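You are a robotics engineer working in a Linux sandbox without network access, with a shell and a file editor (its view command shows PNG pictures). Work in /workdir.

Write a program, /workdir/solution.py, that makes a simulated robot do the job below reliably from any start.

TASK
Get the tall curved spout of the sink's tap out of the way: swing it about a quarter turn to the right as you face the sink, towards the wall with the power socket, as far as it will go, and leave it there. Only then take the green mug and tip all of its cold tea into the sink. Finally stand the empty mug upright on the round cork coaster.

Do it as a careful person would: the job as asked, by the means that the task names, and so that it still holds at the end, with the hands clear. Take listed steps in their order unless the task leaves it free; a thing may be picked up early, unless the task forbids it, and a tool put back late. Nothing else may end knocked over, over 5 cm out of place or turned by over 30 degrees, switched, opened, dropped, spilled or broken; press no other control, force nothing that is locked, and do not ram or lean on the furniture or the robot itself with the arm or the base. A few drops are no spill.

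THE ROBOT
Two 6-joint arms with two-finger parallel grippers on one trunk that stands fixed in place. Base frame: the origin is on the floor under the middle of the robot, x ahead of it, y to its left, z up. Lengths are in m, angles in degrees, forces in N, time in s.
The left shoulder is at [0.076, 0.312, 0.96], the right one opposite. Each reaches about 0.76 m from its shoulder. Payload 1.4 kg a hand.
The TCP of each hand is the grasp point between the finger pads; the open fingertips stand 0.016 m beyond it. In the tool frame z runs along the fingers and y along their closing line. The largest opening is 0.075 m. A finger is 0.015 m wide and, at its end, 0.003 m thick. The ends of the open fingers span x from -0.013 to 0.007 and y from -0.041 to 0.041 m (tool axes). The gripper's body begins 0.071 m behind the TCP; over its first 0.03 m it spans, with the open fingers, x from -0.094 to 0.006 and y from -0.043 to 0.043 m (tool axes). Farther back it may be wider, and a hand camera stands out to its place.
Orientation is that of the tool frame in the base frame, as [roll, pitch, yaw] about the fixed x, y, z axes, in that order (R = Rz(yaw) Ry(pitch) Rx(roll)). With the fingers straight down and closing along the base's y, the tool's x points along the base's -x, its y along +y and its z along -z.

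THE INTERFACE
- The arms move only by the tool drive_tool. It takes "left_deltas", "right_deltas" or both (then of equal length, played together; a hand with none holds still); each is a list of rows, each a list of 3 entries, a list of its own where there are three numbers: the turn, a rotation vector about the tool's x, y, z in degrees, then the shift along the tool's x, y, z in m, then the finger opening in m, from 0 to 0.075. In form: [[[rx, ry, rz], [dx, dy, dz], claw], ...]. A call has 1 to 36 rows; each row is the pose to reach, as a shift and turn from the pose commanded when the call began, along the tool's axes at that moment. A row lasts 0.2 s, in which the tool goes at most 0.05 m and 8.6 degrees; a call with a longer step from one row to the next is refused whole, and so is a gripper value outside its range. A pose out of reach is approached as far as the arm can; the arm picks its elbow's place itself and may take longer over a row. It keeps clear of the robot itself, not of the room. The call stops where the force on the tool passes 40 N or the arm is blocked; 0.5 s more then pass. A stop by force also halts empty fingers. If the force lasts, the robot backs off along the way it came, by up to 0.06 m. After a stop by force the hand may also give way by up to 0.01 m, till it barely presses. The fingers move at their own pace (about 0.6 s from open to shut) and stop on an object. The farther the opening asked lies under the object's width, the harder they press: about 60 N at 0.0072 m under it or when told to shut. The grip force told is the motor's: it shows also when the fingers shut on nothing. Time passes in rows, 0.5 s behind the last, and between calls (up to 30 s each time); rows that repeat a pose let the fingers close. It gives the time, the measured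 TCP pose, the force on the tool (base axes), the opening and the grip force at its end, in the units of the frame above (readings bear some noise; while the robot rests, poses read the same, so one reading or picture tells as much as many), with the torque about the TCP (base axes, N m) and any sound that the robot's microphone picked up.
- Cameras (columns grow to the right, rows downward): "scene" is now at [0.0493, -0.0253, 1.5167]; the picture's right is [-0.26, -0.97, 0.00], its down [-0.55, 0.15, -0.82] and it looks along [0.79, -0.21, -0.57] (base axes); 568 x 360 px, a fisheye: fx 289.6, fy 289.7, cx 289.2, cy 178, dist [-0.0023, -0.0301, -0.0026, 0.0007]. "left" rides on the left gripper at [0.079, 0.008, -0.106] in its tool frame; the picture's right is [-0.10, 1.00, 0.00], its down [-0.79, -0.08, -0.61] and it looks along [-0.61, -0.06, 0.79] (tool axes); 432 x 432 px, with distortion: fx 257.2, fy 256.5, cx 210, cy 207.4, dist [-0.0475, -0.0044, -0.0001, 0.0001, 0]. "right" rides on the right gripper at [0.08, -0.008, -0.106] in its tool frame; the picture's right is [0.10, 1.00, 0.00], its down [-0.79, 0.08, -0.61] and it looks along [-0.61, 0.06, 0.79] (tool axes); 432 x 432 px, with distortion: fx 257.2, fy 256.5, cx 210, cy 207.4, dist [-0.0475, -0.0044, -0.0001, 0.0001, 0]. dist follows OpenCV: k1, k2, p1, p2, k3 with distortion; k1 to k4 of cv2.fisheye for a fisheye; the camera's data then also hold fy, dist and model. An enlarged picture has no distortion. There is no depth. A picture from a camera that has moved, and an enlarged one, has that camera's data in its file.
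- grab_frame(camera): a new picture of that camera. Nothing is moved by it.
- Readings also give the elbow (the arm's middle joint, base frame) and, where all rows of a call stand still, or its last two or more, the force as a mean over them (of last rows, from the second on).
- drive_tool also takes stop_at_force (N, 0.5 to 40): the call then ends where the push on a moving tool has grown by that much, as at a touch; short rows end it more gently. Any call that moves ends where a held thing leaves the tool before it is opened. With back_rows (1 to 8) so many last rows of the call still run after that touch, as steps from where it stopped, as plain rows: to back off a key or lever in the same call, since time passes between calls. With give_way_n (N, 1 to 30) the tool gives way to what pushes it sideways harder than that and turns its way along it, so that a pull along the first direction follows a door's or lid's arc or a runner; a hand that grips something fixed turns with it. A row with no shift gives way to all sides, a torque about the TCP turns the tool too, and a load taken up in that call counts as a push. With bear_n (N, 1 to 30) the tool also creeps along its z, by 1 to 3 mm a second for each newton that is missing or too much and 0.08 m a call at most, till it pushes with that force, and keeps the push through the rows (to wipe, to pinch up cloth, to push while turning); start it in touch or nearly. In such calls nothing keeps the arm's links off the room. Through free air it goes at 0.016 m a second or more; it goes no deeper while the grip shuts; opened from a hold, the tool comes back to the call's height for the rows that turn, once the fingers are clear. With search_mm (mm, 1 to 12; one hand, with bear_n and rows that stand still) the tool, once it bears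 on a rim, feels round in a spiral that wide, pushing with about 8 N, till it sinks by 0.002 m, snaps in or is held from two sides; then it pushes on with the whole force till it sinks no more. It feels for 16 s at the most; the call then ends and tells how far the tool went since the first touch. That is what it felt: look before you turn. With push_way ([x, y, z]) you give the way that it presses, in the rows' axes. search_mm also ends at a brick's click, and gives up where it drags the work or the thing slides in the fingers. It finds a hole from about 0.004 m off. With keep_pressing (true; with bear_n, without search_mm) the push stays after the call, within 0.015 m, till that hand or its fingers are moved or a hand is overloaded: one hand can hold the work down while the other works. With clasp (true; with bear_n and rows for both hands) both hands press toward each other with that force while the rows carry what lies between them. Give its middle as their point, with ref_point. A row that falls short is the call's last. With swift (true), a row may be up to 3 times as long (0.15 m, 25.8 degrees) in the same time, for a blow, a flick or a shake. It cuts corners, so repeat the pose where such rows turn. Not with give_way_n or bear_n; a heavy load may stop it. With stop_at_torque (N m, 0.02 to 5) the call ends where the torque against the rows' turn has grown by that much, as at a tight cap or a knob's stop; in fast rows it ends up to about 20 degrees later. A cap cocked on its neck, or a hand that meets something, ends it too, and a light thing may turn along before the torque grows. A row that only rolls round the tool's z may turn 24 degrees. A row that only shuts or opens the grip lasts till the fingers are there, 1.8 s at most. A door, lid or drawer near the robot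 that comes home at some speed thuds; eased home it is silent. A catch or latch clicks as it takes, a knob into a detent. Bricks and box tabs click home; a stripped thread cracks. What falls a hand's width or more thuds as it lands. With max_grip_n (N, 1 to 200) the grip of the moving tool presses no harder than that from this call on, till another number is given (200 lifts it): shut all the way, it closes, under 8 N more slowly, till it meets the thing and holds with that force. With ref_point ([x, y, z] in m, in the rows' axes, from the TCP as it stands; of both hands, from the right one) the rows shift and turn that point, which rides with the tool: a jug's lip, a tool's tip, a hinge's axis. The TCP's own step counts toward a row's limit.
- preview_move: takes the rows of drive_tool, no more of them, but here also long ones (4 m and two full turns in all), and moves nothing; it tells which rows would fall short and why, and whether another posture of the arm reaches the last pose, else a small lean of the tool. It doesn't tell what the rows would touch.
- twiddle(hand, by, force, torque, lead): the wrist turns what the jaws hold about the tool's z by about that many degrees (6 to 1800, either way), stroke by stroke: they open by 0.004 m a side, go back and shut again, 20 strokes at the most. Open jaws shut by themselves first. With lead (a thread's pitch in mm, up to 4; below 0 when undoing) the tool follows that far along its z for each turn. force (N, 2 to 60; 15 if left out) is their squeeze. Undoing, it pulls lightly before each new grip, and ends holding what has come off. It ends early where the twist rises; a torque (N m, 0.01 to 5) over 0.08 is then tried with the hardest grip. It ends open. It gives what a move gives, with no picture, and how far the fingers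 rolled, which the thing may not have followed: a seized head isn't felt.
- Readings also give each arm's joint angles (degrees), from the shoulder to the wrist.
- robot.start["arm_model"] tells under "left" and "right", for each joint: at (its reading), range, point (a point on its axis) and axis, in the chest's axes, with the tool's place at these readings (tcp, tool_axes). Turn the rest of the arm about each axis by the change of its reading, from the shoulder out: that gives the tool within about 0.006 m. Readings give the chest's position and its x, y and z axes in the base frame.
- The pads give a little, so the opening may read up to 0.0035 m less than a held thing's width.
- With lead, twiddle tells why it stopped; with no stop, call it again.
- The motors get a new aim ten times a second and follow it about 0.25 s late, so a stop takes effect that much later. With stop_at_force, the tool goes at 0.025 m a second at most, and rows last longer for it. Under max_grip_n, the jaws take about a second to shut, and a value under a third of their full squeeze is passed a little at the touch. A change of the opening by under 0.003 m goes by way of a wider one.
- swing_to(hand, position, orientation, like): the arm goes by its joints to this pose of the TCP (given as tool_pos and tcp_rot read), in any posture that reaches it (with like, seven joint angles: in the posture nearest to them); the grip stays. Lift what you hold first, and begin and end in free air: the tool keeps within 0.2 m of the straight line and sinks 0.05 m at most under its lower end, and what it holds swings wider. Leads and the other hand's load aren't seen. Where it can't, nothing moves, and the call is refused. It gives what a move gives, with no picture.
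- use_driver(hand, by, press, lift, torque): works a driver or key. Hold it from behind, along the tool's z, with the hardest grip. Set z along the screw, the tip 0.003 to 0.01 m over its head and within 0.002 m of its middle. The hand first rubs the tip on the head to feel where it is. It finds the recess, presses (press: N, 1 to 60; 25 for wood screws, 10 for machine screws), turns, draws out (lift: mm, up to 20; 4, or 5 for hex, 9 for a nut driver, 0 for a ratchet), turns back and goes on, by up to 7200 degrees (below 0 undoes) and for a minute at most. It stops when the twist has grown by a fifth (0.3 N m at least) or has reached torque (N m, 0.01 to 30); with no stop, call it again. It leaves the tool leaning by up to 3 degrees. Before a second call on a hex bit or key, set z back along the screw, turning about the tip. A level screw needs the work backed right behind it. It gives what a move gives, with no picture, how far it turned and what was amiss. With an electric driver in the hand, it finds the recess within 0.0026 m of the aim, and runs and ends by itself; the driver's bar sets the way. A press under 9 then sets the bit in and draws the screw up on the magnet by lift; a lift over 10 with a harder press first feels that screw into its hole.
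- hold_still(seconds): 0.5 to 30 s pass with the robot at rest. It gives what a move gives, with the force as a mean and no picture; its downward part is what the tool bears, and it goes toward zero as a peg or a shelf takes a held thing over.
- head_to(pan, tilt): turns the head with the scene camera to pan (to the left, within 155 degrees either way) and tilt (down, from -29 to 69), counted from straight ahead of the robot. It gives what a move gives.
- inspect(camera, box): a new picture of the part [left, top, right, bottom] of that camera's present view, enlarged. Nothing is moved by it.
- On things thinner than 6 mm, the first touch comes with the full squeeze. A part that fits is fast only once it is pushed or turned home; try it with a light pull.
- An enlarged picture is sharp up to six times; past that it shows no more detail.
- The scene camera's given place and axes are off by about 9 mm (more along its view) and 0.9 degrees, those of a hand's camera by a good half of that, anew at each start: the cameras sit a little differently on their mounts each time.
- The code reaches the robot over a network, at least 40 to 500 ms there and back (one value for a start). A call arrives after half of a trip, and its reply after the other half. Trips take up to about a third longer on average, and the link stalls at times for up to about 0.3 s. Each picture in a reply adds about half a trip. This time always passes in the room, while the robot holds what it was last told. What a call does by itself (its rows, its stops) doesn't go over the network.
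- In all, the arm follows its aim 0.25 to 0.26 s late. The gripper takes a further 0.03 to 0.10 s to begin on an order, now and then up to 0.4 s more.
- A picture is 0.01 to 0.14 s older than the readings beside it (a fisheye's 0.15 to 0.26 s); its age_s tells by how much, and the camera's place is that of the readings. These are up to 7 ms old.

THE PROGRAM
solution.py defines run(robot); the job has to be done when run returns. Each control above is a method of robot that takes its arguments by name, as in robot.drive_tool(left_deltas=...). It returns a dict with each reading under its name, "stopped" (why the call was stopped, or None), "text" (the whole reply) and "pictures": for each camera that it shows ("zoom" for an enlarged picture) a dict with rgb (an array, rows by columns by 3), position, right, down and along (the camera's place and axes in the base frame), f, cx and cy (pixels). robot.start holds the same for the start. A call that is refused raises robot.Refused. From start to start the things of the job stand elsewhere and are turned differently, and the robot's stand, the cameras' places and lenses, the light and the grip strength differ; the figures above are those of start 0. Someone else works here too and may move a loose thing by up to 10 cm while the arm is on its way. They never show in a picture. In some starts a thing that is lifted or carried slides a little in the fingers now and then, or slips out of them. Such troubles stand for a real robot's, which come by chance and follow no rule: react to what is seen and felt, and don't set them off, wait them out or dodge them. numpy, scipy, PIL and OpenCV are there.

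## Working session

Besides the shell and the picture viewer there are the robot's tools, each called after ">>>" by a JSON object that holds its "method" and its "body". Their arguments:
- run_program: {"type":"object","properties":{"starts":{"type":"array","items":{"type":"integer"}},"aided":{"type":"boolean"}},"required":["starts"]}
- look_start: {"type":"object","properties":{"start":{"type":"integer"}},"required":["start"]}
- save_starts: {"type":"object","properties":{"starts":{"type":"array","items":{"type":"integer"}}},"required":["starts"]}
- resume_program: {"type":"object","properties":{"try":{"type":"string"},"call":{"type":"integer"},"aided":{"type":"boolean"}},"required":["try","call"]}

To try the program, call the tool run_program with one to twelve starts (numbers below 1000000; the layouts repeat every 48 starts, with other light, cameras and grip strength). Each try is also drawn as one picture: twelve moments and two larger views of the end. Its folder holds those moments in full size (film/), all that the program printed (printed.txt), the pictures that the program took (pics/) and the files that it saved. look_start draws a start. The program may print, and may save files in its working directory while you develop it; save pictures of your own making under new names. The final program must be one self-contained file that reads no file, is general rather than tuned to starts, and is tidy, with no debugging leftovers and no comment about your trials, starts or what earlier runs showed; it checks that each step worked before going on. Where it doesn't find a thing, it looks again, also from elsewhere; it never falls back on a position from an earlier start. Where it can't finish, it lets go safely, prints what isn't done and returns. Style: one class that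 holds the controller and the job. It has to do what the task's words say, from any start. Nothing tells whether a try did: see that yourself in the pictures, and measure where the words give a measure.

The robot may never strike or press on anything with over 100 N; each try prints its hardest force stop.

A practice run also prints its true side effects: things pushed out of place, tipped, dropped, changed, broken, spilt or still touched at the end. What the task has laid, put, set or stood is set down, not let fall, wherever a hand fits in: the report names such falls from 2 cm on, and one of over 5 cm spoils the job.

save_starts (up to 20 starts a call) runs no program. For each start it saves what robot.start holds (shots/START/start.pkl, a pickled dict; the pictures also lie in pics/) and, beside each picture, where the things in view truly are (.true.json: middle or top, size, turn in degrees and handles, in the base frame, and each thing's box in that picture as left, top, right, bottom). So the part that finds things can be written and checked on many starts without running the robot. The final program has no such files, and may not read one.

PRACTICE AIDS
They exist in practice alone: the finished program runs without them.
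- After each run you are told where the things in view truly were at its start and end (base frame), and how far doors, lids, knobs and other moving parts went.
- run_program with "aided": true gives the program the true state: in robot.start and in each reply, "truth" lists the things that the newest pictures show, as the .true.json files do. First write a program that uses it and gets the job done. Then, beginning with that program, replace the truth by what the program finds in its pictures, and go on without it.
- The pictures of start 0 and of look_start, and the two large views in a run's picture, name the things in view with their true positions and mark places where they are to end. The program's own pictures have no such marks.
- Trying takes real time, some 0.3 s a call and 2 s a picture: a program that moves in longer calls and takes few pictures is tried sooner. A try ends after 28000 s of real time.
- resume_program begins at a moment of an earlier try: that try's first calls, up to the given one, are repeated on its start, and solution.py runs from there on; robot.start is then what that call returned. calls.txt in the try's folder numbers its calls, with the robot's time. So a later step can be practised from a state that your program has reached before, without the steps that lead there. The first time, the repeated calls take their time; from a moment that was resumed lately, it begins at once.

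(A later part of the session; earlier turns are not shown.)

```bash
cd /workdir && ls && cat job.py
```

```text
__pycache__
dev.py
ed.py
job.py
lib.py
logs.py
mont.py
pics
runs
shots
sol_aided.py
solution.py
start0
study.py
summ.py
t_mean.py
t_mug.py
t_sink.py
tr.sh
v
"""Swing the tap's spout aside, empty the green mug into the sink, stand it on the cork coaster.

Lengths are in metres, angles in degrees, places in the robot's base frame.
"""
import cv2
import numpy as np
from scipy.optimize import least_squares
from scipy.spatial.transform import Rotation

UP = np.array([0.0, 0.0, 1.0])

# Sizes and shapes of the things. Where they stand is found in the pictures.
WORKTOP = 0.91
BOWL_HALF = np.array([0.19, 0.232])
SPOUT_REACH = 0.19
SPOUT_RADIUS = 0.011
SPOUT_MOUTH = WORKTOP + 0.208
MUG_HEIGHT = 0.095
MUG_RADIUS = 0.039
MUG_PROFILE = ((0.001, MUG_RADIUS), (0.088, 0.0358), (MUG_HEIGHT, 0.033))  # depth, radius
MUG_HANDLE = ((0.015, 0.046), (0.014, 0.056), (0.020, 0.066), (0.030, 0.071), (0.041, 0.072),
              (0.052, 0.068), (0.062, 0.060), (0.070, 0.050))
COASTER_RADIUS = 0.05
COASTER_TOP = WORKTOP + 0.006

# The robot.
PARKED = np.array([-50.0, -20.0, 90.0, 60.0, 90.0, 0.0])
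STIFFNESS = np.array([1.3, 1.3, 1.3, 0.2, 0.2, 0.17])  # N m per degree, joint by joint
ELBOW_BENT = 36.0  # with a straighter elbow the joints' friction reads as a large force
ELBOW_STRETCHED = 28.0
HEAD_VIEWS = ((0, 42), (30, 45), (-30, 45))
PINCH_PITCH = 31.0
PINCH_RIM = np.array([-0.006, -0.033, 0.010])  # middle of the rim from the TCP: ahead, left, up
PINCH_OPENING = 0.04


def level(heading):
    """The level unit vector with this heading."""
    angle = np.radians(heading)
    return np.stack([np.cos(angle), np.sin(angle), np.zeros_like(angle)], axis=-1)


def heading_of(vector):
    return np.degrees(np.arctan2(vector[..., 1], vector[..., 0]))


def unit(vector):
    return vector / np.linalg.norm(vector, axis=-1, keepdims=True)


def wrap(angle):
    return (angle + 180.0) % 360.0 - 180.0


def angle_between(a, b):
    return np.degrees(np.arccos(np.clip(a @ b, -1.0, 1.0)))


def turn(vector):
    """The matrix of a rotation vector."""
    return cv2.Rodrigues(np.radians(np.asarray(vector, float)))[0]


def turn_vector(matrix):
    return Rotation.from_matrix(matrix).as_rotvec(degrees=True)


def pointing(heading, pitch):
    """Tool axes with the fingers along a heading, pitched down, and the camera under them."""
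    return turn(heading * UP) @ turn([0.0, 90.0 + pitch, 0.0])


def project(picture, points):
    """The pixels at which a picture shows these points."""
    axes = np.array([picture["right"], picture["down"], picture["along"]])
    local = (np.asarray(points) - picture["position"]) @ axes.T
    flat = local[..., :2] / np.maximum(local[..., 2:], 1e-3)
    radius = np.linalg.norm(flat, axis=-1, keepdims=True) + 1e-9
    if picture.get("model") == "fisheye":
        theta = np.arctan(radius)
        flat = flat * theta / radius * np.polyval([*picture["dist"][::-1], 1.0], theta ** 2)
    elif "dist" in picture:
        flat = flat * np.polyval([*picture["dist"][1::-1], 1.0], np.minimum(radius, 1.5) ** 2)
    focal = [picture["f"], picture.get("fy", picture["f"])]
    return flat * focal + [picture["cx"], picture["cy"]]


def sample(image, pixels):
    """The values of an image at a two-dimensional array of pixels; zero outside it."""
    return cv2.remap(image.astype(np.float32), pixels.astype(np.float32), None, cv2.INTER_LINEAR)


def outside_hull(corners, pixels):
    """How far each pixel lies outside the convex hull of the corners (negative inside)."""
    hull = corners[cv2.convexHull(corners.astype(np.float32), returnPoints=False)[:, 0]]
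    sides = np.roll(hull, -1, axis=0) - hull
    normals = unit(sides[:, ::-1] * [1.0, -1.0] + 1e-12)
    return (pixels @ normals.T - (normals * hull).sum(axis=1)).max(axis=-1)


def outline(mask):
    """Pixels on the borders of a mask's larger patches, less those on the picture's edge."""
    borders = cv2.findContours(mask.astype(np.uint8), cv2.RETR_LIST, cv2.CHAIN_APPROX_NONE)[0]
    pixels = np.vstack([np.zeros((0, 2))] + [b[::3, 0] for b in borders if len(b) > 60])
    return pixels[((pixels > 1) & (pixels < np.array(mask.shape[::-1]) - 2)).all(axis=1)]


def colours(picture, blur):
    return cv2.GaussianBlur(picture["rgb"].astype(np.float32), (0, 0), blur).transpose(2, 0, 1)


def green_mask(picture):
    red, green, blue = colours(picture, 1.2)
    return green - np.maximum(red, blue) > 0.22 * (green + 3.0)


def cork_mask(picture):
    red, green, blue = colours(picture, 1.2)
    warmth = np.log((red + 3.0) / (blue + 3.0))
    redness = np.log((red + 3.0) / (green + 3.0))
    warmth, redness = warmth - np.median(warmth), redness - np.median(redness)
    return (warmth > 0.28) & (redness > 0.2 * warmth) & (redness < 0.65 * warmth)


def worktop_grid(height, cell):
    x, y = np.meshgrid(np.arange(0.2, 1.15, cell), np.arange(-0.85, 0.85, cell), indexing="ij")
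    return np.stack([x, y, np.full_like(x, height)], axis=-1)


def mug_rings(rim, axis):
    """Circles round the mug's body, from the rim down to the foot."""
    across = unit(np.cross(axis, [0.9, 0.4, 0.0]))
    circle = level(np.arange(0.0, 360.0, 7.5))[:, :2] @ [across, np.cross(axis, across)]
    return np.array([rim - depth * axis + radius * circle for depth, radius in MUG_PROFILE])


class TeaJob:
    """The controller of both arms and the head, and the job that they do."""

    def __init__(self, robot):
        self.robot = robot
        self.state = robot.start
        self.arms = {hand: self.read_arm_model(hand) for hand in ("left", "right")}
        self.aim = {hand: self.joints(hand) for hand in self.arms}
        self.sent = {hand: self.tool_pose(hand) for hand in self.arms}
        self.opening = {hand: min(self.state[hand + "_width"], 0.075) for hand in self.arms}
        self.load = {hand: 0.0 for hand in self.arms}
        self.view = None
        self.scene = None
        self.held = None

    # ---------------------------------------------------------------- kinematics

    def read_arm_model(self, hand):
        model = self.state["arm_model"][hand]
        chest, axes = np.array(self.state["chest position"]), np.array(self.state["chest axes"])
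        used = np.linalg.norm(model["axis"], axis=1) > 0.5
        low, high = (np.array(model["range"])[used] + [3.0, -3.0]).T
        low[3] += 6.0  # room for the wrist to be aimed above a load
        return {"used": used, "low": low, "high": high, "at": np.array(model["at"])[used],
                "points": chest + np.array(model["point"])[used] @ axes,
                "axes": unit(np.array(model["axis"])[used] @ axes),
                "tcp": chest + np.array(model["tcp"]) @ axes,
                "tool": Rotation.from_matrix((np.array(model["tool_axes"]) @ axes).T).as_matrix()}

    def joints(self, hand):
        return np.array(self.state[hand + "_joint angles"])[self.arms[hand]["used"]]

    def tool_pose(self, hand):
        axes = Rotation.from_euler("xyz", self.state[hand + "_tcp_rot"], degrees=True)
        return np.array(self.state[hand + "_tool_pos"]), axes.as_matrix()

    def chain(self, hand, joints):
        """The TCP, the tool's axes, and each joint's place and axis at these joint angles."""
        arm = self.arms[hand]
        rotation, shift, points, axes = np.eye(3), np.zeros(3), [], []
        for point, axis, angle in zip(arm["points"], arm["axes"], joints - arm["at"]):
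            points.append(rotation @ point + shift)
            axes.append(rotation @ axis)
            rotation = rotation @ turn(axis * angle)
            shift = points[-1] - rotation @ point
        return (rotation @ arm["tcp"] + shift, rotation @ arm["tool"],
                np.array(points), np.array(axes))

    def solve(self, hand, seed, misses, elbow=ELBOW_BENT):
        """The joint angles near the seed at which misses(tcp, tool, points, joints) is least."""
        low, high = self.arms[hand]["low"].copy(), self.arms[hand]["high"]
        low[2] = elbow

        def cost(joints):
            return np.r_[misses(*self.chain(hand, joints)[:3], joints), 0.003 * (joints - seed)]

        start = np.clip(seed, low + 0.01, high - 0.01)
        return least_squares(cost, start, bounds=(low, high), ftol=1e-5, max_nfev=60).x

    def reach(self, hand, seed, place, axes, firmness=1.0):
        """Joint angles for a pose; a low firmness gives up the tool's axes before its place."""
        return self.solve(hand, seed, lambda tcp, tool, points, joints: np.r_[
            500.0 * (tcp - place), firmness * turn_vector(tool @ axes.T)])

    def sag(self, hand, joints):
        """How far each joint, and the TCP, gives under one newton hung from the fingers."""
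        tcp, _, points, axes = self.chain(hand, joints)
        levers = (axes * np.cross(UP, tcp - points)).sum(axis=1)
        return levers / STIFFNESS, np.radians(levers / STIFFNESS) @ levers

    # ---------------------------------------------------------------- motion

    def follow(self, hand, path, speed=0.15, spin=35.0, opening=None, load=None):
        """Drive through a list of joint angles, aiming high enough to carry the load."""
        if opening is not None:
            self.opening[hand] = opening
        loads = [self.load[hand], self.load[hand] if load is None else load]
        dense = [self.aim[hand]]
        for joints in path:
            count = int(np.abs(joints - dense[-1]).max()) + 2
            dense.extend(np.linspace(dense[-1], joints, count)[1:])
        poses = [self.chain(hand, joints) for joints in dense]
        clock = np.cumsum([0.0] + [
            max(np.linalg.norm(b[0] - a[0]) / speed,
                np.linalg.norm(turn_vector(a[1].T @ b[1])) / spin, 1e-4)
            for a, b in zip(poses, poses[1:])])
        count = int(max(clock[-1] / 0.2, 2.0 * abs(loads[1] - loads[0]))) + 3
        pace = np.minimum(np.minimum(np.arange(count), np.arange(count)[::-1]) + 1.0, 3.0)
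        steps = [(np.array([np.interp(share * clock[-1], clock, j) for j in np.transpose(dense)]),
                  np.interp(share, [0.0, 1.0], loads)) for share in np.cumsum(pace) / pace.sum()]
        steps.append(steps[-1])
        for first in range(0, len(steps), 36):
            if not self.drive(hand, steps[first:first + 36]):
                return False
        return True

    def drive(self, hand, steps):
        """Send one call's rows, each given as joint angles and a load."""
        origin, axes = self.sent[hand]
        rows = []
        for joints, load in steps:
            tcp, tool = self.chain(hand, joints - load * self.sag(hand, joints)[0])[:2]
            rows.append([turn_vector(axes.T @ tool).tolist(), ((tcp - origin) @ axes).tolist(),
                         float(self.opening[hand])])
        self.state = self.robot.drive_tool(**{hand + "_deltas": rows})
        self.sent[hand] = (tcp, tool)
        self.aim[hand], self.load[hand] = steps[-1]
        if self.state["stopped"] or "out of reach" in self.state["text"]:
            self.sent[hand], self.aim[hand] = self.tool_pose(hand), self.joints(hand)
            self.load[hand] = 0.0
            return False
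        return True

    def slide(self, hand, place, axes, firmness=1.0, **how):
        """Take the TCP along a straight line."""
        joints, path = self.aim[hand], []
        start = self.chain(hand, joints)[0]
        for point in np.linspace(start, place, int(np.linalg.norm(place - start) / 0.025) + 2)[1:]:
            joints = self.reach(hand, joints, point, axes, firmness)
            path.append(joints)
        self.follow(hand, path, **how)

    def set_fingers(self, hand, opening):
        self.opening[hand] = opening
        self.drive(hand, [(self.aim[hand], self.load[hand])] * 4)

    def park(self, hand):
        """Raise the hand above everything on the worktop, then fold the arm out of the view."""
        tcp, tool = self.chain(hand, self.aim[hand])[:2]
        if tcp[2] < WORKTOP + 0.18:
            self.slide(hand, np.r_[tcp[:2], WORKTOP + 0.2], tool, firmness=0.05)
        self.follow(hand, [PARKED], speed=0.2)
        # Rows are relative. One absolute move makes the commanded pose known again.
        tcp, tool = self.chain(hand, PARKED)[:2]
        angles = Rotation.from_matrix(tool).as_euler("xyz", degrees=True)
        self.state = self.robot.swing_to(hand=hand, position=tcp.tolist(), orientation=angles.tolist(),
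                                         like=np.insert(PARKED, 2, 0.0).tolist())
        self.sent[hand], self.aim[hand] = (tcp, tool), PARKED

    def weigh(self, hand):
        """The load that would account for the height at which the hand hangs."""
        drop = self.chain(hand, self.aim[hand])[0][2] - self.tool_pose(hand)[0][2]
        return float(np.clip(self.load[hand] + drop / self.sag(hand, self.aim[hand])[1], 0.0, 6.0))

    # ---------------------------------------------------------------- seeing

    def look(self, view):
        if view != self.view:
            self.robot.head_to(pan=view[0], tilt=view[1])
            self.state = self.robot.hold_still(seconds=0.5)
            self.view = view
        self.scene = self.robot.grab_frame(camera="scene")["pictures"]["scene"]
        return self.scene

    def look_closer(self, place, size):
        """An enlarged picture of what lies within `size` of a place."""
        height, width = self.scene["rgb"].shape[:2]
        half = size * self.scene["f"] / np.linalg.norm(place - self.scene["position"])
        half = min(max(half, 47.0), height / 2.0)
        middle = np.clip(project(self.scene, place), half, [width - half, height - half])
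        box = [int(edge) for edge in np.r_[middle - half, middle + half]]
        return self.robot.inspect(camera="scene", box=box)["pictures"]["zoom"]

    @staticmethod
    def fit_mug(picture, rim, axis, slack):
        """Fit the mug's shape to the green outline in a picture, starting from a guess.

        slack: how far the guess may be off sideways, in height and in tilt. Returns the middle
        of the rim, the axis and the share of the outline that was matched.
        """
        border = outline(green_mask(picture))
        width = 2.0 * MUG_RADIUS * picture["f"] / np.linalg.norm(rim - picture["position"])
        scale = np.array([slack[0], slack[0], slack[1], slack[2], slack[2], slack[2]])

        def posed(change):
            return rim + (change * scale)[:3], turn((change * scale)[3:]) @ axis

        def distances(change, pixels):
            top, upward = posed(change)
            rings = project(picture, mug_rings(top, upward))
            body = outside_hull(rings.reshape(-1, 2), pixels)
            if (picture["position"] - top) @ upward < 0.0:
                return body
            mouth = outside_hull(rings[0], pixels)
            return np.where(np.abs(mouth) < np.abs(body), mouth, body)

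        change = np.zeros(6)
        for gate in np.array([0.4, 0.15, 0.05]) * width:
            near = border[np.abs(distances(change, border)) < gate]
            if len(near) < 20:
                return rim, axis, 0.0

            def cost(trial):
                off = distances(trial, near) * 6.0 / gate
                return np.r_[np.sign(off) * np.sqrt(np.log1p(off ** 2)), 2.0 * trial]

            change = least_squares(cost, change, max_nfev=25).x
        matched = (np.abs(distances(change, border)) < 0.015 * width).sum()
        return (*posed(change), matched / width)

    def find_mug(self):
        """The middle of the standing mug's rim and the heading of its handle."""
        for view in HEAD_VIEWS:
            picture = self.look(view)
            green = green_mask(picture)
            rims = worktop_grid(WORKTOP + MUG_HEIGHT, 0.01).reshape(-1, 1, 3)
            facing = heading_of(picture["position"] - rims)
            wall = np.concatenate([rims - depth * UP + MUG_RADIUS * level(facing + [-50, 0, 50])
                                   for depth in (0.015, 0.035, 0.055, 0.08)], axis=1)
            mouth = rims + 0.6 * MUG_RADIUS * level(np.arange(0.0, 360.0, 60.0))
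            score = (sample(green, project(picture, wall)).mean(axis=1)
                     - sample(green, project(picture, mouth)).mean(axis=1))
            if score.max() < 0.7:
                continue
            rim = rims[score.argmax(), 0]
            close = self.look_closer(rim - 0.04 * UP, 0.11)
            rim, _, matched = self.fit_mug(close, rim, UP, (0.02, 0.001, 0.5))
            if matched > 0.5:
                return rim, self.handle_heading(close, rim)
        raise RuntimeError("the green mug is not to be seen standing on the worktop")

    @staticmethod
    def handle_heading(picture, rim):
        """The heading at which the handle best accounts for the green beside the mug's body."""
        headings = np.arange(-180.0, 180.0, 3.0)
        handles = np.stack([rim - depth * UP + radius * level(headings)
                            for depth, radius in MUG_HANDLE], axis=1)
        pixels = project(picture, handles)
        body = project(picture, mug_rings(rim, UP)).reshape(-1, 2)
        votes = (2.0 * sample(green_mask(picture), pixels) - 1.0) * (outside_hull(body, pixels) > 4)
        score = sum(np.roll(votes.sum(axis=1), shift) for shift in range(-2, 3))
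        return headings[score.argmax()]

    def spot_coaster(self, view):
        """The middle of the coaster's top, or None; part of its edge is enough."""
        picture = self.look(view)
        places = worktop_grid(COASTER_TOP, 0.005)
        radii = np.hypot(*np.mgrid[-14:15, -14:15]) * 0.005
        disc = (radii < COASTER_RADIUS) / (radii < COASTER_RADIUS).sum()
        cover = cv2.filter2D(sample(cork_mask(picture), project(picture, places)), -1, disc)
        if cover.max() < 0.08:
            return None
        guess = places.reshape(-1, 3)[cover.argmax()]
        close = self.look_closer(guess, 0.13)
        cork = cv2.GaussianBlur(cork_mask(close).astype(np.float32), (0, 0), 2.0)
        shifts = np.mgrid[-0.04:0.04:0.0015, -0.04:0.04:0.0015, 0:1].reshape(3, -1, 1)
        middles = guess + shifts.transpose(1, 2, 0)
        spokes = level(np.arange(0.0, 360.0, 5.0))
        inner, outer = (sample(cork, project(close, middles + (COASTER_RADIUS + gap) * spokes))
                        for gap in (-0.003, 0.003))
        edge = (inner - 2.0 * outer).mean(axis=1)
        return middles[edge.argmax(), 0] if edge.max() > 0.22 else None

    def find_coaster(self):
        for view in HEAD_VIEWS:
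            coaster = self.spot_coaster(view)
            if coaster is not None:
                return coaster
        return None

    def mug_from_hand(self, rim, axis, slack):
        picture = self.robot.grab_frame(camera="left")["pictures"]["left"]
        return self.fit_mug(picture, rim, axis, slack)

    # ---------------------------------------------------------------- the spout

    def beside_spout(self, hand, seed, mouth, gap, overlap=0.04):
        """Joint angles that lay the shut fingers left of the spout's mouth, their tips past it.

        Also returns by how much the tips get past it, which is less at the end of the reach.
        """
        def misses(tcp, tool, points, joints):
            ahead = level(heading_of(tool[:, 2]))
            offset = tcp + 0.016 * tool[:, 2] - mouth
            return np.r_[500.0 * (offset[2] - 0.016 - 0.3 * max(offset @ ahead, 0.0)),
                         500.0 * (offset @ np.cross(UP, ahead) - SPOUT_RADIUS - 0.004 - gap),
                         100.0 * (offset @ ahead - overlap),
                         3.0 * (tool[2, 2] - 0.25), 0.15 * (joints[4] - 90.0), 0.1 * joints[5],
                         0.13 * min(joints[2] - ELBOW_BENT - 2.0, 0.0)]

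        joints = self.solve(hand, seed, misses, ELBOW_STRETCHED)
        tcp, tool = self.chain(hand, joints)[:2]
        return joints, (tcp + 0.016 * tool[:, 2] - mouth) @ level(heading_of(tool[:, 2]))

    def push_spout(self, hand, pivot, start, end, to_stop):
        """Push the spout round from one heading to another, and if asked on until it stops."""
        def mouth(heading):
            return np.r_[pivot[:2], SPOUT_MOUTH] + SPOUT_REACH * level(heading)

        def beside(heading, gap, overlap=0.04):
            seed = np.array([0.0, 30.0, 75.0, -25.0, 90.0, 0.0])
            return self.beside_spout(hand, seed, mouth(heading), gap, overlap)[0]

        self.follow(hand, [beside(start, 0.045, overlap) for overlap in (-0.14, -0.08, -0.02, 0.04)],
                    opening=0.0)
        self.follow(hand, [beside(heading, 0.0) for heading in np.linspace(start, end, 16)],
                    speed=0.05)
        gap = 0.0
        while to_stop and gap > -0.09:
            before = self.tool_pose(hand)[0]
            gap -= 0.015
            self.follow(hand, [beside(end, gap)], speed=0.03)
            tcp, tool = self.tool_pose(hand)
            lag = (tcp - self.sent[hand][0]) @ tool[:, 1]
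            if lag > 0.022 and (before - tcp) @ tool[:, 1] < 0.003:
                break
        tcp, tool = self.tool_pose(hand)
        self.slide(hand, tcp + 0.008 * tool[:, 1] - 0.015 * tool[:, 2], tool, speed=0.05)
        self.slide(hand, tcp + 0.02 * tool[:, 1] - 0.16 * level(heading_of(tool[:, 2])), tool)
        self.park(hand)

    def swing_spout(self):
        pivot, heading = self.find_spout()
        stop = self.sink_heading + 240.0
        mouth = np.r_[pivot[:2], SPOUT_MOUTH] + SPOUT_REACH * level(heading)
        if self.beside_spout("right", PARKED, mouth, 0.045)[1] < 0.03:
            self.push_spout("left", pivot, heading, heading + 30.0, False)
            pivot, heading = self.find_spout()
        self.push_spout("right", pivot, heading, stop, True)
        pivot, heading = self.find_spout()

    # ---------------------------------------------------------------- the mug

    def pinch_pose(self, rim, heading):
        return rim - turn(heading * UP) @ PINCH_RIM, pointing(heading, PINCH_PITCH)

    def pick_mug(self):
        rim, handle = self.find_mug()
        straight = heading_of(rim - self.arms["left"]["points"][0]) + 10.0
        heading = min((h for h in straight + np.arange(-60.0, 61.0, 2.0)
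                       if abs(wrap(h + 90.0 - handle)) > 50.0), key=lambda h: abs(h - straight))
        place, axes = self.pinch_pose(rim, heading)
        above = place + 0.065 * UP - 0.035 * level(heading)
        seed = np.array([0.0, -15.0, 120.0, 20.0, 90.0, 0.0])
        self.follow("left", [self.reach("left", seed, above + rise * UP, axes) for rise in (0.04, 0.0)],
                    opening=PINCH_OPENING)
        again, _, matched = self.fit_mug(self.look_closer(rim - 0.04 * UP, 0.11), rim, UP, (0.02, 0.001, 0.5))
        if matched < 0.4 or np.linalg.norm(again - rim) > 0.006:
            self.park("left")
            return self.pick_mug()
        for rise in (0.03, 0.0):
            rim, axis, matched = self.mug_from_hand(rim, UP, (0.025, 0.015, 4.0))
            shift = self.pinch_pose(rim, heading)[0] + rise * UP - self.tool_pose("left")[0]
            self.slide("left", self.sent["left"][0] + shift, axes, speed=0.05)
        rim, axis, matched = self.mug_from_hand(rim, UP, (0.025, 0.015, 4.0))
        self.set_fingers("left", 0.0)
        tcp, tool = self.tool_pose("left")
        self.held = ((rim - tcp) @ tool, axis @ tool)
        self.check_hold()
        self.slide("left", self.sent["left"][0] + 0.05 * UP, axes, speed=0.05, load=4.0)
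        self.check_hold()

    def check_hold(self):
        tcp, tool = self.tool_pose("left")
        rim, axis, matched = self.mug_from_hand(tcp + tool @ self.held[0], tool @ self.held[1], (0.01, 0.01, 10.0))
        self.held = ((rim - tcp) @ tool, axis @ tool)

    def hold_at(self, seed, point, place, tilt=0.0):
        """Joint angles that bring a point of the held mug to a place, with the mug tipped away
        from the fingers. Out of reach, the mug falls short or leans a little."""
        axis = self.held[1]
        down = (np.sin(np.radians(tilt)) * self.away_from_fingers()
                - np.cos(np.radians(tilt)) * axis)
        return self.solve("left", seed, lambda tcp, tool, points, joints: np.r_[
            [150.0, 150.0, 500.0] * (tcp + tool @ point - place), 25.0 * (tool @ down + UP),
            0.06 * (joints[4] - 84.0), 500.0 * np.minimum(points[3:, 2] - WORKTOP - 0.11, 0.0)])

    def away_from_fingers(self):
        axis = self.held[1]
        return unit(np.array([0.0, -1.0, 0.0]) + axis[1] * axis)

    def pour(self):
        spot = self.sink + turn(self.sink_heading * UP) @ [-0.03, BOWL_HALF[1] - 0.125, 0.0]
        lip = self.held[0] + MUG_RADIUS * self.away_from_fingers()
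        joints, path = self.aim["left"], {}
        for tilt in range(0, 121, 10):
            height = np.interp(tilt, [0, 70, 90, 120], [0.15, 0.09, 0.09, 0.125])
            joints = path[tilt] = self.hold_at(joints, lip, spot + height * UP, tilt)
        self.follow("left", [path[0]], speed=0.1)
        self.check_hold()
        self.follow("left", [path[t] for t in range(10, 51, 10)], spin=25.0)
        self.look_closer(spot + 0.11 * UP, 0.11)
        self.follow("left", [path[t] for t in range(60, 121, 10)], spin=16.0, load=3.0)
        self.state = self.robot.hold_still(seconds=2.5)
        self.check_hold()
        self.follow("left", [path[t] for t in range(110, 49, -10)])
        self.look_closer(spot + 0.11 * UP, 0.11)
        self.follow("left", [path[t] for t in range(40, -1, -10)])
        self.check_hold()

    def set_down(self, coaster):
        foot = self.held[0] - MUG_HEIGHT * self.held[1]
        self.follow("left", [self.hold_at(self.aim["left"], foot, coaster + 0.045 * UP)], speed=0.1)
        self.check_hold()
        seen = self.find_coaster()
        if seen is not None:
            coaster = seen
        foot = self.held[0] - MUG_HEIGHT * self.held[1]
        self.follow("left", [self.hold_at(self.aim["left"], foot, coaster + h * UP) for h in (0.045, 0.02, 0.0)], speed=0.03)
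        self.follow("left", [self.aim["left"]], load=0.0)
        self.look_closer(coaster + 0.04 * UP, 0.11)
        self.set_fingers("left", 0.03)
        tcp, tool = self.sent["left"]
        self.slide("left", tcp - 0.025 * tool[:, 2] + 0.04 * UP, tool, firmness=0.1, speed=0.05)
        self.slide("left", tcp - 0.12 * tool[:, 2] + 0.07 * UP, tool, firmness=0.1)
        self.park("left")
        self.find_mug()

    def run(self):
        for hand in self.arms:
            self.park(hand)
        self.find_sink()
        self.swing_spout()
        coaster = self.find_coaster()
        self.pick_mug()
        self.pour()
        self.set_down(coaster)


def run(robot):
    TeaJob(robot).run()
```

```bash
cd /workdir && cat dev.py logs.py ed.py tr.sh lib.py mont.py sol_aided.py; ls runs
```

```text
import sys,pickle,traceback,time,numpy as np
import job
np.set_printoptions(precision=3,suppress=True,linewidth=200)
class Proxy:
    def __init__(s,rb):
        s.rb=rb;s.start=rb.start;s.Refused=rb.Refused;s.log=[('start',{},s.strip(rb.start))];s.last=rb.start;s.out=open('trace.txt','w');s.known={}
        s.upd(rb.start)
    def upd(s,r):
        for t in r.get('truth',[]):
            if t['name']!='mug' or t['centre'][1]>-0.4: s.known[t['name']]=t
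    def strip(s,r):
        r=dict(r);r['pictures']={k:{a:b for a,b in p.items() if a!='rgb'} for k,p in r.get('pictures',{}).items()};return r
    def say(s,*a): print(*a,file=s.out,flush=True)
    def __getattr__(s,n):
        f=getattr(s.rb,n)
        def g(**kw):
            who='<'.join(x.name for x in traceback.extract_stack()[-2::-1] if x.filename.endswith(('job.py','dev.py')) and x.name not in('run','w','drive','follow','main'))
            r=f(**kw);s.last=r;s.upd(r);q=s.strip(r);q['who']=who;q['known']=dict(s.known);s.log.append((n,kw,q))
            if n in('drive_tool','swing_to'):
                h=kw.get('hand') or ('left' if 'left_deltas' in kw else 'right')
                ex=[l for l in r['text'].split('\n') if not l.startswith(('left_','right_','chest','head','time_s','truth')) and 'joints allow' not in l]
                m=s.known.get('mug',{})
                s.say(len(s.log)-1,who,h[0],'t',r['time_s'],np.array(r[h+'_tool_pos']),'w',r[h+'_width'],'q',np.delete(np.round(r[h+'_joint angles']),2).astype(int),*((s.known.get('tap spout',{}).get('now'),) if 'spout' in who else (m.get('centre'),m.get('tilt'),m.get('foot_top_z',[0])[0])) if s.known else '',r['stopped'] or '',ex or '')
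            return r
        return g
def trace(J,px,names):
    for n in names:
        if not hasattr(J,n): continue
        def mk(n,f):
            def w(*a,**k):
                r=f(*a,**k)
                if n=='check_hold' and J.held is not None:
                    R=job.pointing(0,job.PINCH_PITCH);px.say('   held',(R@J.held[0]*1000).round(1),np.degrees(R@J.held[1])[:2].round(1),r)
                elif n=='drive': px.say('      err',((J.tool_pose(a[0])[0]-J.chain(a[0],J.aim[a[0]])[0])*1000).round(),round(J.load[a[0]],1))
                else: px.say('  ',len(px.log)-1,n,*[np.round(x,3) if isinstance(x,(float,np.ndarray)) else x for x in (r if isinstance(r,tuple) else (r,))])
                return r
            return w
        setattr(J,n,mk(n,getattr(J,n)))
class Aided(job.TeaJob):
    def find_sink(s):
        s.look(job.HEAD_VIEWS[0])
        s.sink=np.r_[s.robot.known['sink bowl']['centre'][:2],0.91];s.sink_heading=0.0
        s.look_closer(s.sink+[0.03,0,0],0.40)
    def find_spout(s):
        t=s.robot.known['tap spout'];p=np.array(t['pivot'])
        s.look_closer(p+[-0.06,-0.03,0.09],0.22)
        return p,180+s.robot.known['tap spout']['now']
def main(robot,cls=job.TeaJob):
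    px=Proxy(robot);J=cls(px)
    trace(J,px,['drive','fit_mug','find_mug','spot_coaster','check_hold','find_spout','find_sink','tea_left','spot_sink','spot_spout'])
    try: J.run()
    finally: pickle.dump(px.log,open('log.pkl','wb'))
import glob,pickle,cv2,numpy as np,os
from mont import mont
np.set_printoptions(precision=3,suppress=True,linewidth=200)
def load(run):
    d=glob.glob(f'/workdir/runs/{int(run):03d}_*')[0];L=pickle.load(open(d+'/log.pkl','rb'))
    files=[f for f in sorted(glob.glob(d+'/pics/*.png')) if '/000_' not in f]
    P=[p for n,kw,r in L[1:] for p in r['pictures'].values()]
    assert len(P)==len(files),(d,len(P),len(files))
    for p,f in zip(P,files): p['file']=f
    return L
def pic(L,i):
    p=dict(list(L[i][2]['pictures'].values())[0]);p['rgb']=cv2.imread(p['file'])[...,::-1].copy();return p
def bgr(p,label=None):
    im=p['rgb'][...,::-1].astype(np.float32);im=np.clip(im*max(1,170/np.percentile(im,97)),0,255).astype(np.uint8).copy()
    if label is not None: cv2.putText(im,str(label),(5,28),0,0.9,(0,255,255),2)
    return im
def show(items,cols=4,size=400):
    mont([cv2.resize(i,(size*i.shape[1]//i.shape[0],size),interpolation=cv2.INTER_AREA) for i in items],'/workdir/v/a.png',cols)
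def start_of(run): return int(glob.glob(f'/workdir/runs/{int(run):03d}_*')[0].split('start')[1])
if __name__=='__main__':
    import sys
    L=load(sys.argv[1]);show([bgr(pic(L,int(i)),i) for i in sys.argv[2:]])
def sub(a,b,f='/workdir/job.py'):
    s=open(f).read(); assert s.count(a)==1,(s.count(a),a); open(f,'w').write(s.replace(a,b))
def between(a,b,new,f='/workdir/job.py'):
    s=open(f).read(); assert s.count(a)==1,(s.count(a),a); i=s.index(a); j=s.index(b,i+1); open(f,'w').write(s[:i]+new+s[j:])
#!/bin/bash
sed -z 's/\n      err/ err/g' /workdir/runs/$1*/trace.txt | sed -E 's/ +/ /g; s/\[ /[/g; s/ \]/]/g'
import numpy as np, cv2, pickle
from scipy.spatial.transform import Rotation as Rot, Slerp
from scipy.optimize import least_squares
def rot(axis,deg): return Rot.from_rotvec(np.radians(deg)*np.asarray(axis,float)).as_matrix()
def aim(heading,pitch,roll=0):
    base=np.array([[0,0,1],[0,1,0],[-1,0,0]],float)
    return rot([0,0,1],heading)@rot([0,1,0],pitch)@base@rot([0,0,1],roll)
class Arm:
    def __init__(s,start,hand):
        m=start['arm_model'][hand]
        s.idx=[i for i in range(7) if np.linalg.norm(m['axis'][i])>0.5]
        s.c=np.array(start['chest position'])
        s.at=np.array(m['at'])[s.idx]; s.rng=np.array(m['range'])[s.idx]
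        s.pt=np.array(m['point'])[s.idx]+s.c; s.ax=np.array(m['axis'])[s.idx]
        s.ax/=np.linalg.norm(s.ax,axis=1)[:,None]
        s.tcp=np.array(m['tcp'])+s.c; s.R=Rot.from_matrix(np.array(m['tool_axes']).T).as_matrix()
    def fk(s,q,full=False):
        R=np.eye(3);t=np.zeros(3);P=[];A=[]
        for i in range(6):
            P.append(R@s.pt[i]+t);A.append(R@s.ax[i])
            r=cv2.Rodrigues(s.ax[i]*np.radians(q[i]-s.at[i]))[0]
            t=t+R@(s.pt[i]-r@s.pt[i]);R=R@r
        if full: return R@s.tcp+t,R@s.R,np.array(P),np.array(A)
        return R@s.tcp+t,R@s.R
    def ik(s,p,R,q0,margin=0):
        q=np.array(q0,float)
        for it in range(100):
            pp,RR,P,A=s.fk(q,True)
            e=np.r_[p-pp,0.2*cv2.Rodrigues(R@RR.T)[0].ravel()]
            if np.linalg.norm(e)<1e-4: break
            J=np.vstack([np.cross(A,pp-P).T,0.2*A.T])
            dq=np.degrees(np.linalg.solve(J.T@J+1e-4*np.eye(6),J.T@e))
            dq*=min(1,15/np.abs(dq).max())
            q=np.clip(q+dq,s.rng[:,0]+margin,s.rng[:,1]-margin)
        return q,np.linalg.norm(e)
def pose(r,h): return np.array(r[h+'_tool_pos']),Rot.from_euler('xyz',r[h+'_tcp_rot'],degrees=True).as_matrix()
def camR(c): return Rot.from_matrix(np.array([c['right'],c['down'],c['along']]).T).as_matrix()
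def project(c,P):
    X=(np.atleast_2d(P)-c['position'])@camR(c)
    x=X[:,:2]/X[:,2:]
    r=np.linalg.norm(x,axis=1)+1e-12
    m=c.get('model')
    if m=='fisheye':
        t=np.arctan(r);k=c['dist'];x=x*(t*(1+k[0]*t**2+k[1]*t**4+k[2]*t**6+k[3]*t**8)/r)[:,None]
    elif m=='radial':
        k=c['dist'];x=x*(1+k[0]*r**2+k[1]*r**4)[:,None]
    return x*[c['f'],c.get('fy',c['f'])]+[c['cx'],c['cy']]
def rays(c,uv):
    uv=np.atleast_2d(np.asarray(uv,float))
    K=np.array([[c['f'],0,c['cx']],[0,c.get('fy',c['f']),c['cy']],[0,0,1]])
    m=c.get('model')
    if m=='fisheye': x=cv2.fisheye.undistortPoints(uv[:,None],K,np.array(c['dist'],float))[:,0]
    elif m=='radial': x=cv2.undistortPoints(uv[:,None],K,np.array(c['dist'],float))[:,0]
    else: x=(uv-K[:2,2])/[K[0,0],K[1,1]]
    d=np.c_[x,np.ones(len(x))]@camR(c).T
    return d/np.linalg.norm(d,axis=1)[:,None]
def onplane(c,uv,z):
    d=rays(c,uv);p=np.array(c['position']);return p+d*((z-p[2])/d[:,2])[:,None]
class Ctl:
    def __init__(s,robot):
        s.rb=robot;s.r=robot.start;s.log=[('start',s.r)]
        st=s.r if 'arm_model' in s.r else pickle.load(open('/workdir/shots/0/start.pkl','rb'))
        s.arm={h:Arm(st,h) for h in('left','right')}
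        s.cmd={h:pose(s.r,h) for h in('left','right')}
        s.claw={h:min(0.075,s.r[h+'_width']) for h in('left','right')}
    def note(s,tag,r):
        s.log.append((tag,r))
        if 'left_tool_pos' in r: s.r=r
        return r
    def save(s): pickle.dump(s.log,open('log.pkl','wb'))
    def show(s,h,tag=''):
        r=s.r;p,R=pose(r,h);cp,cR=s.cmd[h]
        ex=[l for l in r['text'].split('\n') if not l.startswith(('left_','right_','chest','head','time_s','truth')) and 'joints allow' not in l]
        print(tag,'t',r['time_s'],'p',p,'err',np.round((p-cp)*1000,1),np.round(np.degrees(Rot.from_matrix(R@cR.T).as_rotvec()),1),'F',r[h+'_contact_force'],'w',r[h+'_width'],'q',r[h+'_joint angles'],r['stopped'] or '',ex or '')
    def move(s,h,poses,claw=None,step=0.03,turn=7,hold=0,tag='',**kw):
        if claw is not None: s.claw[h]=claw
        seq=[];p0,R0=s.cmd[h]
        for p,R in poses:
            p=np.array(p,float);rv=Rot.from_matrix(R0.T@R).as_rotvec()
            n=max(1,int(np.ceil(max(np.linalg.norm(p-p0)/step,np.degrees(np.linalg.norm(rv))/turn))))
            for i in range(1,n+1): seq.append((p0+(p-p0)*i/n,R0@Rot.from_rotvec(rv*i/n).as_matrix()))
            p0,R0=p,R
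        seq+=[seq[-1]]*hold
        for k in range(0,len(seq),36):
            p0,R0=s.cmd[h];part=seq[k:k+36]
            rows=[[np.degrees(Rot.from_matrix(R0.T@R).as_rotvec()).tolist(),(R0.T@(p-p0)).tolist(),s.claw[h]] for p,R in part]
            r=s.note('move '+tag,s.rb.drive_tool(**{h+'_deltas':rows},**kw))
            s.cmd[h]=part[-1]; r['cmd']=part[-1]
            if r['stopped'] or 'out of reach' in r['text']:
                s.show(h,tag);s.cmd[h]=pose(r,h);return r
        s.show(h,tag);return r
    def jmove(s,h,p,R,**kw):
        a=s.arm[h];q0=np.array(s.r[h+'_joint angles'])[a.idx]
        q0,_=a.ik(*s.cmd[h],q0);q1,e=a.ik(np.array(p),R,q0)
        if e>1e-3: print('IK miss',e,q1)
        n=int(np.abs(q1-q0).max()/4)+1
        return s.move(h,[a.fk(q0+(q1-q0)*i/n) for i in range(1,n+1)],step=0.045,turn=8,**kw)
    def swing(s,h,p,R,tag=''):
        r=s.note('swing '+tag,s.rb.swing_to(hand=h,position=list(map(float,p)),orientation=Rot.from_matrix(R).as_euler('xyz',degrees=True).tolist()))
        s.cmd[h]=(np.array(p,float),R);s.show(h,tag);return r
    def grab(s,cam,tag=''): return s.note('grab '+tag,s.rb.grab_frame(camera=cam))['pictures'][cam]
    def zoom(s,c,P,half,tag='',cam='scene'):
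        u,v=project(c,P)[0];H,W=c['rgb'].shape[:2]
        u=np.clip(u,half,W-half);v=np.clip(v,half,H-half)
        return s.note('zoom '+tag,s.rb.inspect(camera=cam,box=[int(u-half),int(v-half),int(u+half),int(v+half)]))['pictures']['zoom']
def thing(r,name):
    T=r['truth'];T=T['things'] if isinstance(T,dict) else T
    return [t for t in T if t['name']==name and t.get('centre',[0,0])[1]>-0.5]

Z=np.array([0,0,1.])
def u(a): return np.array([np.cos(np.radians(a)),np.sin(np.radians(a)),0])
def head(v): return np.degrees(np.arctan2(v[1],v[0]))
def pour_path(a,q,th,lip,tilts,al=0,rise=0.07):
    Rg=aim(0,th); up=Rg.T@Z; rimc=Rg.T@np.array([-0.004,-0.034,0.01]); side=Rg.T@u(-90+al)
    out=[]
    for ph in tilts:
        g=-up*np.cos(np.radians(ph))+side*np.sin(np.radians(ph)); q0=q.copy()
        tgt=lip+Z*rise*max(0,1-ph/70)
        def res(q):
            p,R,P,_=a.fk(q,True)
            return np.r_[(p+R@(rimc+0.039*side)-tgt)*[100,100,200],(R@g+Z)*10,((R@up)[2]-np.cos(np.radians(ph)))*50,(q-q0)*0.005,(q[4]-90)*0.02,np.minimum(0,P[3:,2]-1.02)*400]
        lo=a.rng[:,0]+4;lo[2]=20
        q=least_squares(res,np.clip(q,lo+.01,a.rng[:,1]-4.01),bounds=(lo,a.rng[:,1]-4)).x
        p,R,P,_=a.fk(q,True)
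        out.append((q,p+R@(rimc+0.039*side),np.degrees(np.arccos((R@up)[2])),np.degrees(np.arccos(min(1,-(R@g)[2]))),head(R@up),P[3:,2]))
    return out
import sys,cv2,numpy as np
def mont(files,out,cols,scale=1.0):
    ims=[cv2.imread(f) if isinstance(f,str) else f for f in files]
    ims=[cv2.resize(i,None,fx=scale,fy=scale,interpolation=cv2.INTER_AREA if scale<1 else cv2.INTER_CUBIC) for i in ims]
    h=max(i.shape[0] for i in ims);w=max(i.shape[1] for i in ims)
    rows=(len(ims)+cols-1)//cols
    M=np.zeros((rows*h,cols*w,3),np.uint8)
    for k,i in enumerate(ims):
        M[k//cols*h:k//cols*h+i.shape[0],k%cols*w:k%cols*w+i.shape[1]]=i
    cv2.imwrite(out,M)
if __name__=='__main__':
    mont(sys.argv[4:],sys.argv[1],int(sys.argv[2]),float(sys.argv[3]))
import sys; sys.path.insert(0,'/workdir')
import dev
def run(robot): dev.main(robot,dev.Aided)
003_start0
004_start0
005_start8
006_start8
007_start8
008_start20
009_start20
010_start20
011_start8
012_start13
012_start21
012_start25
```

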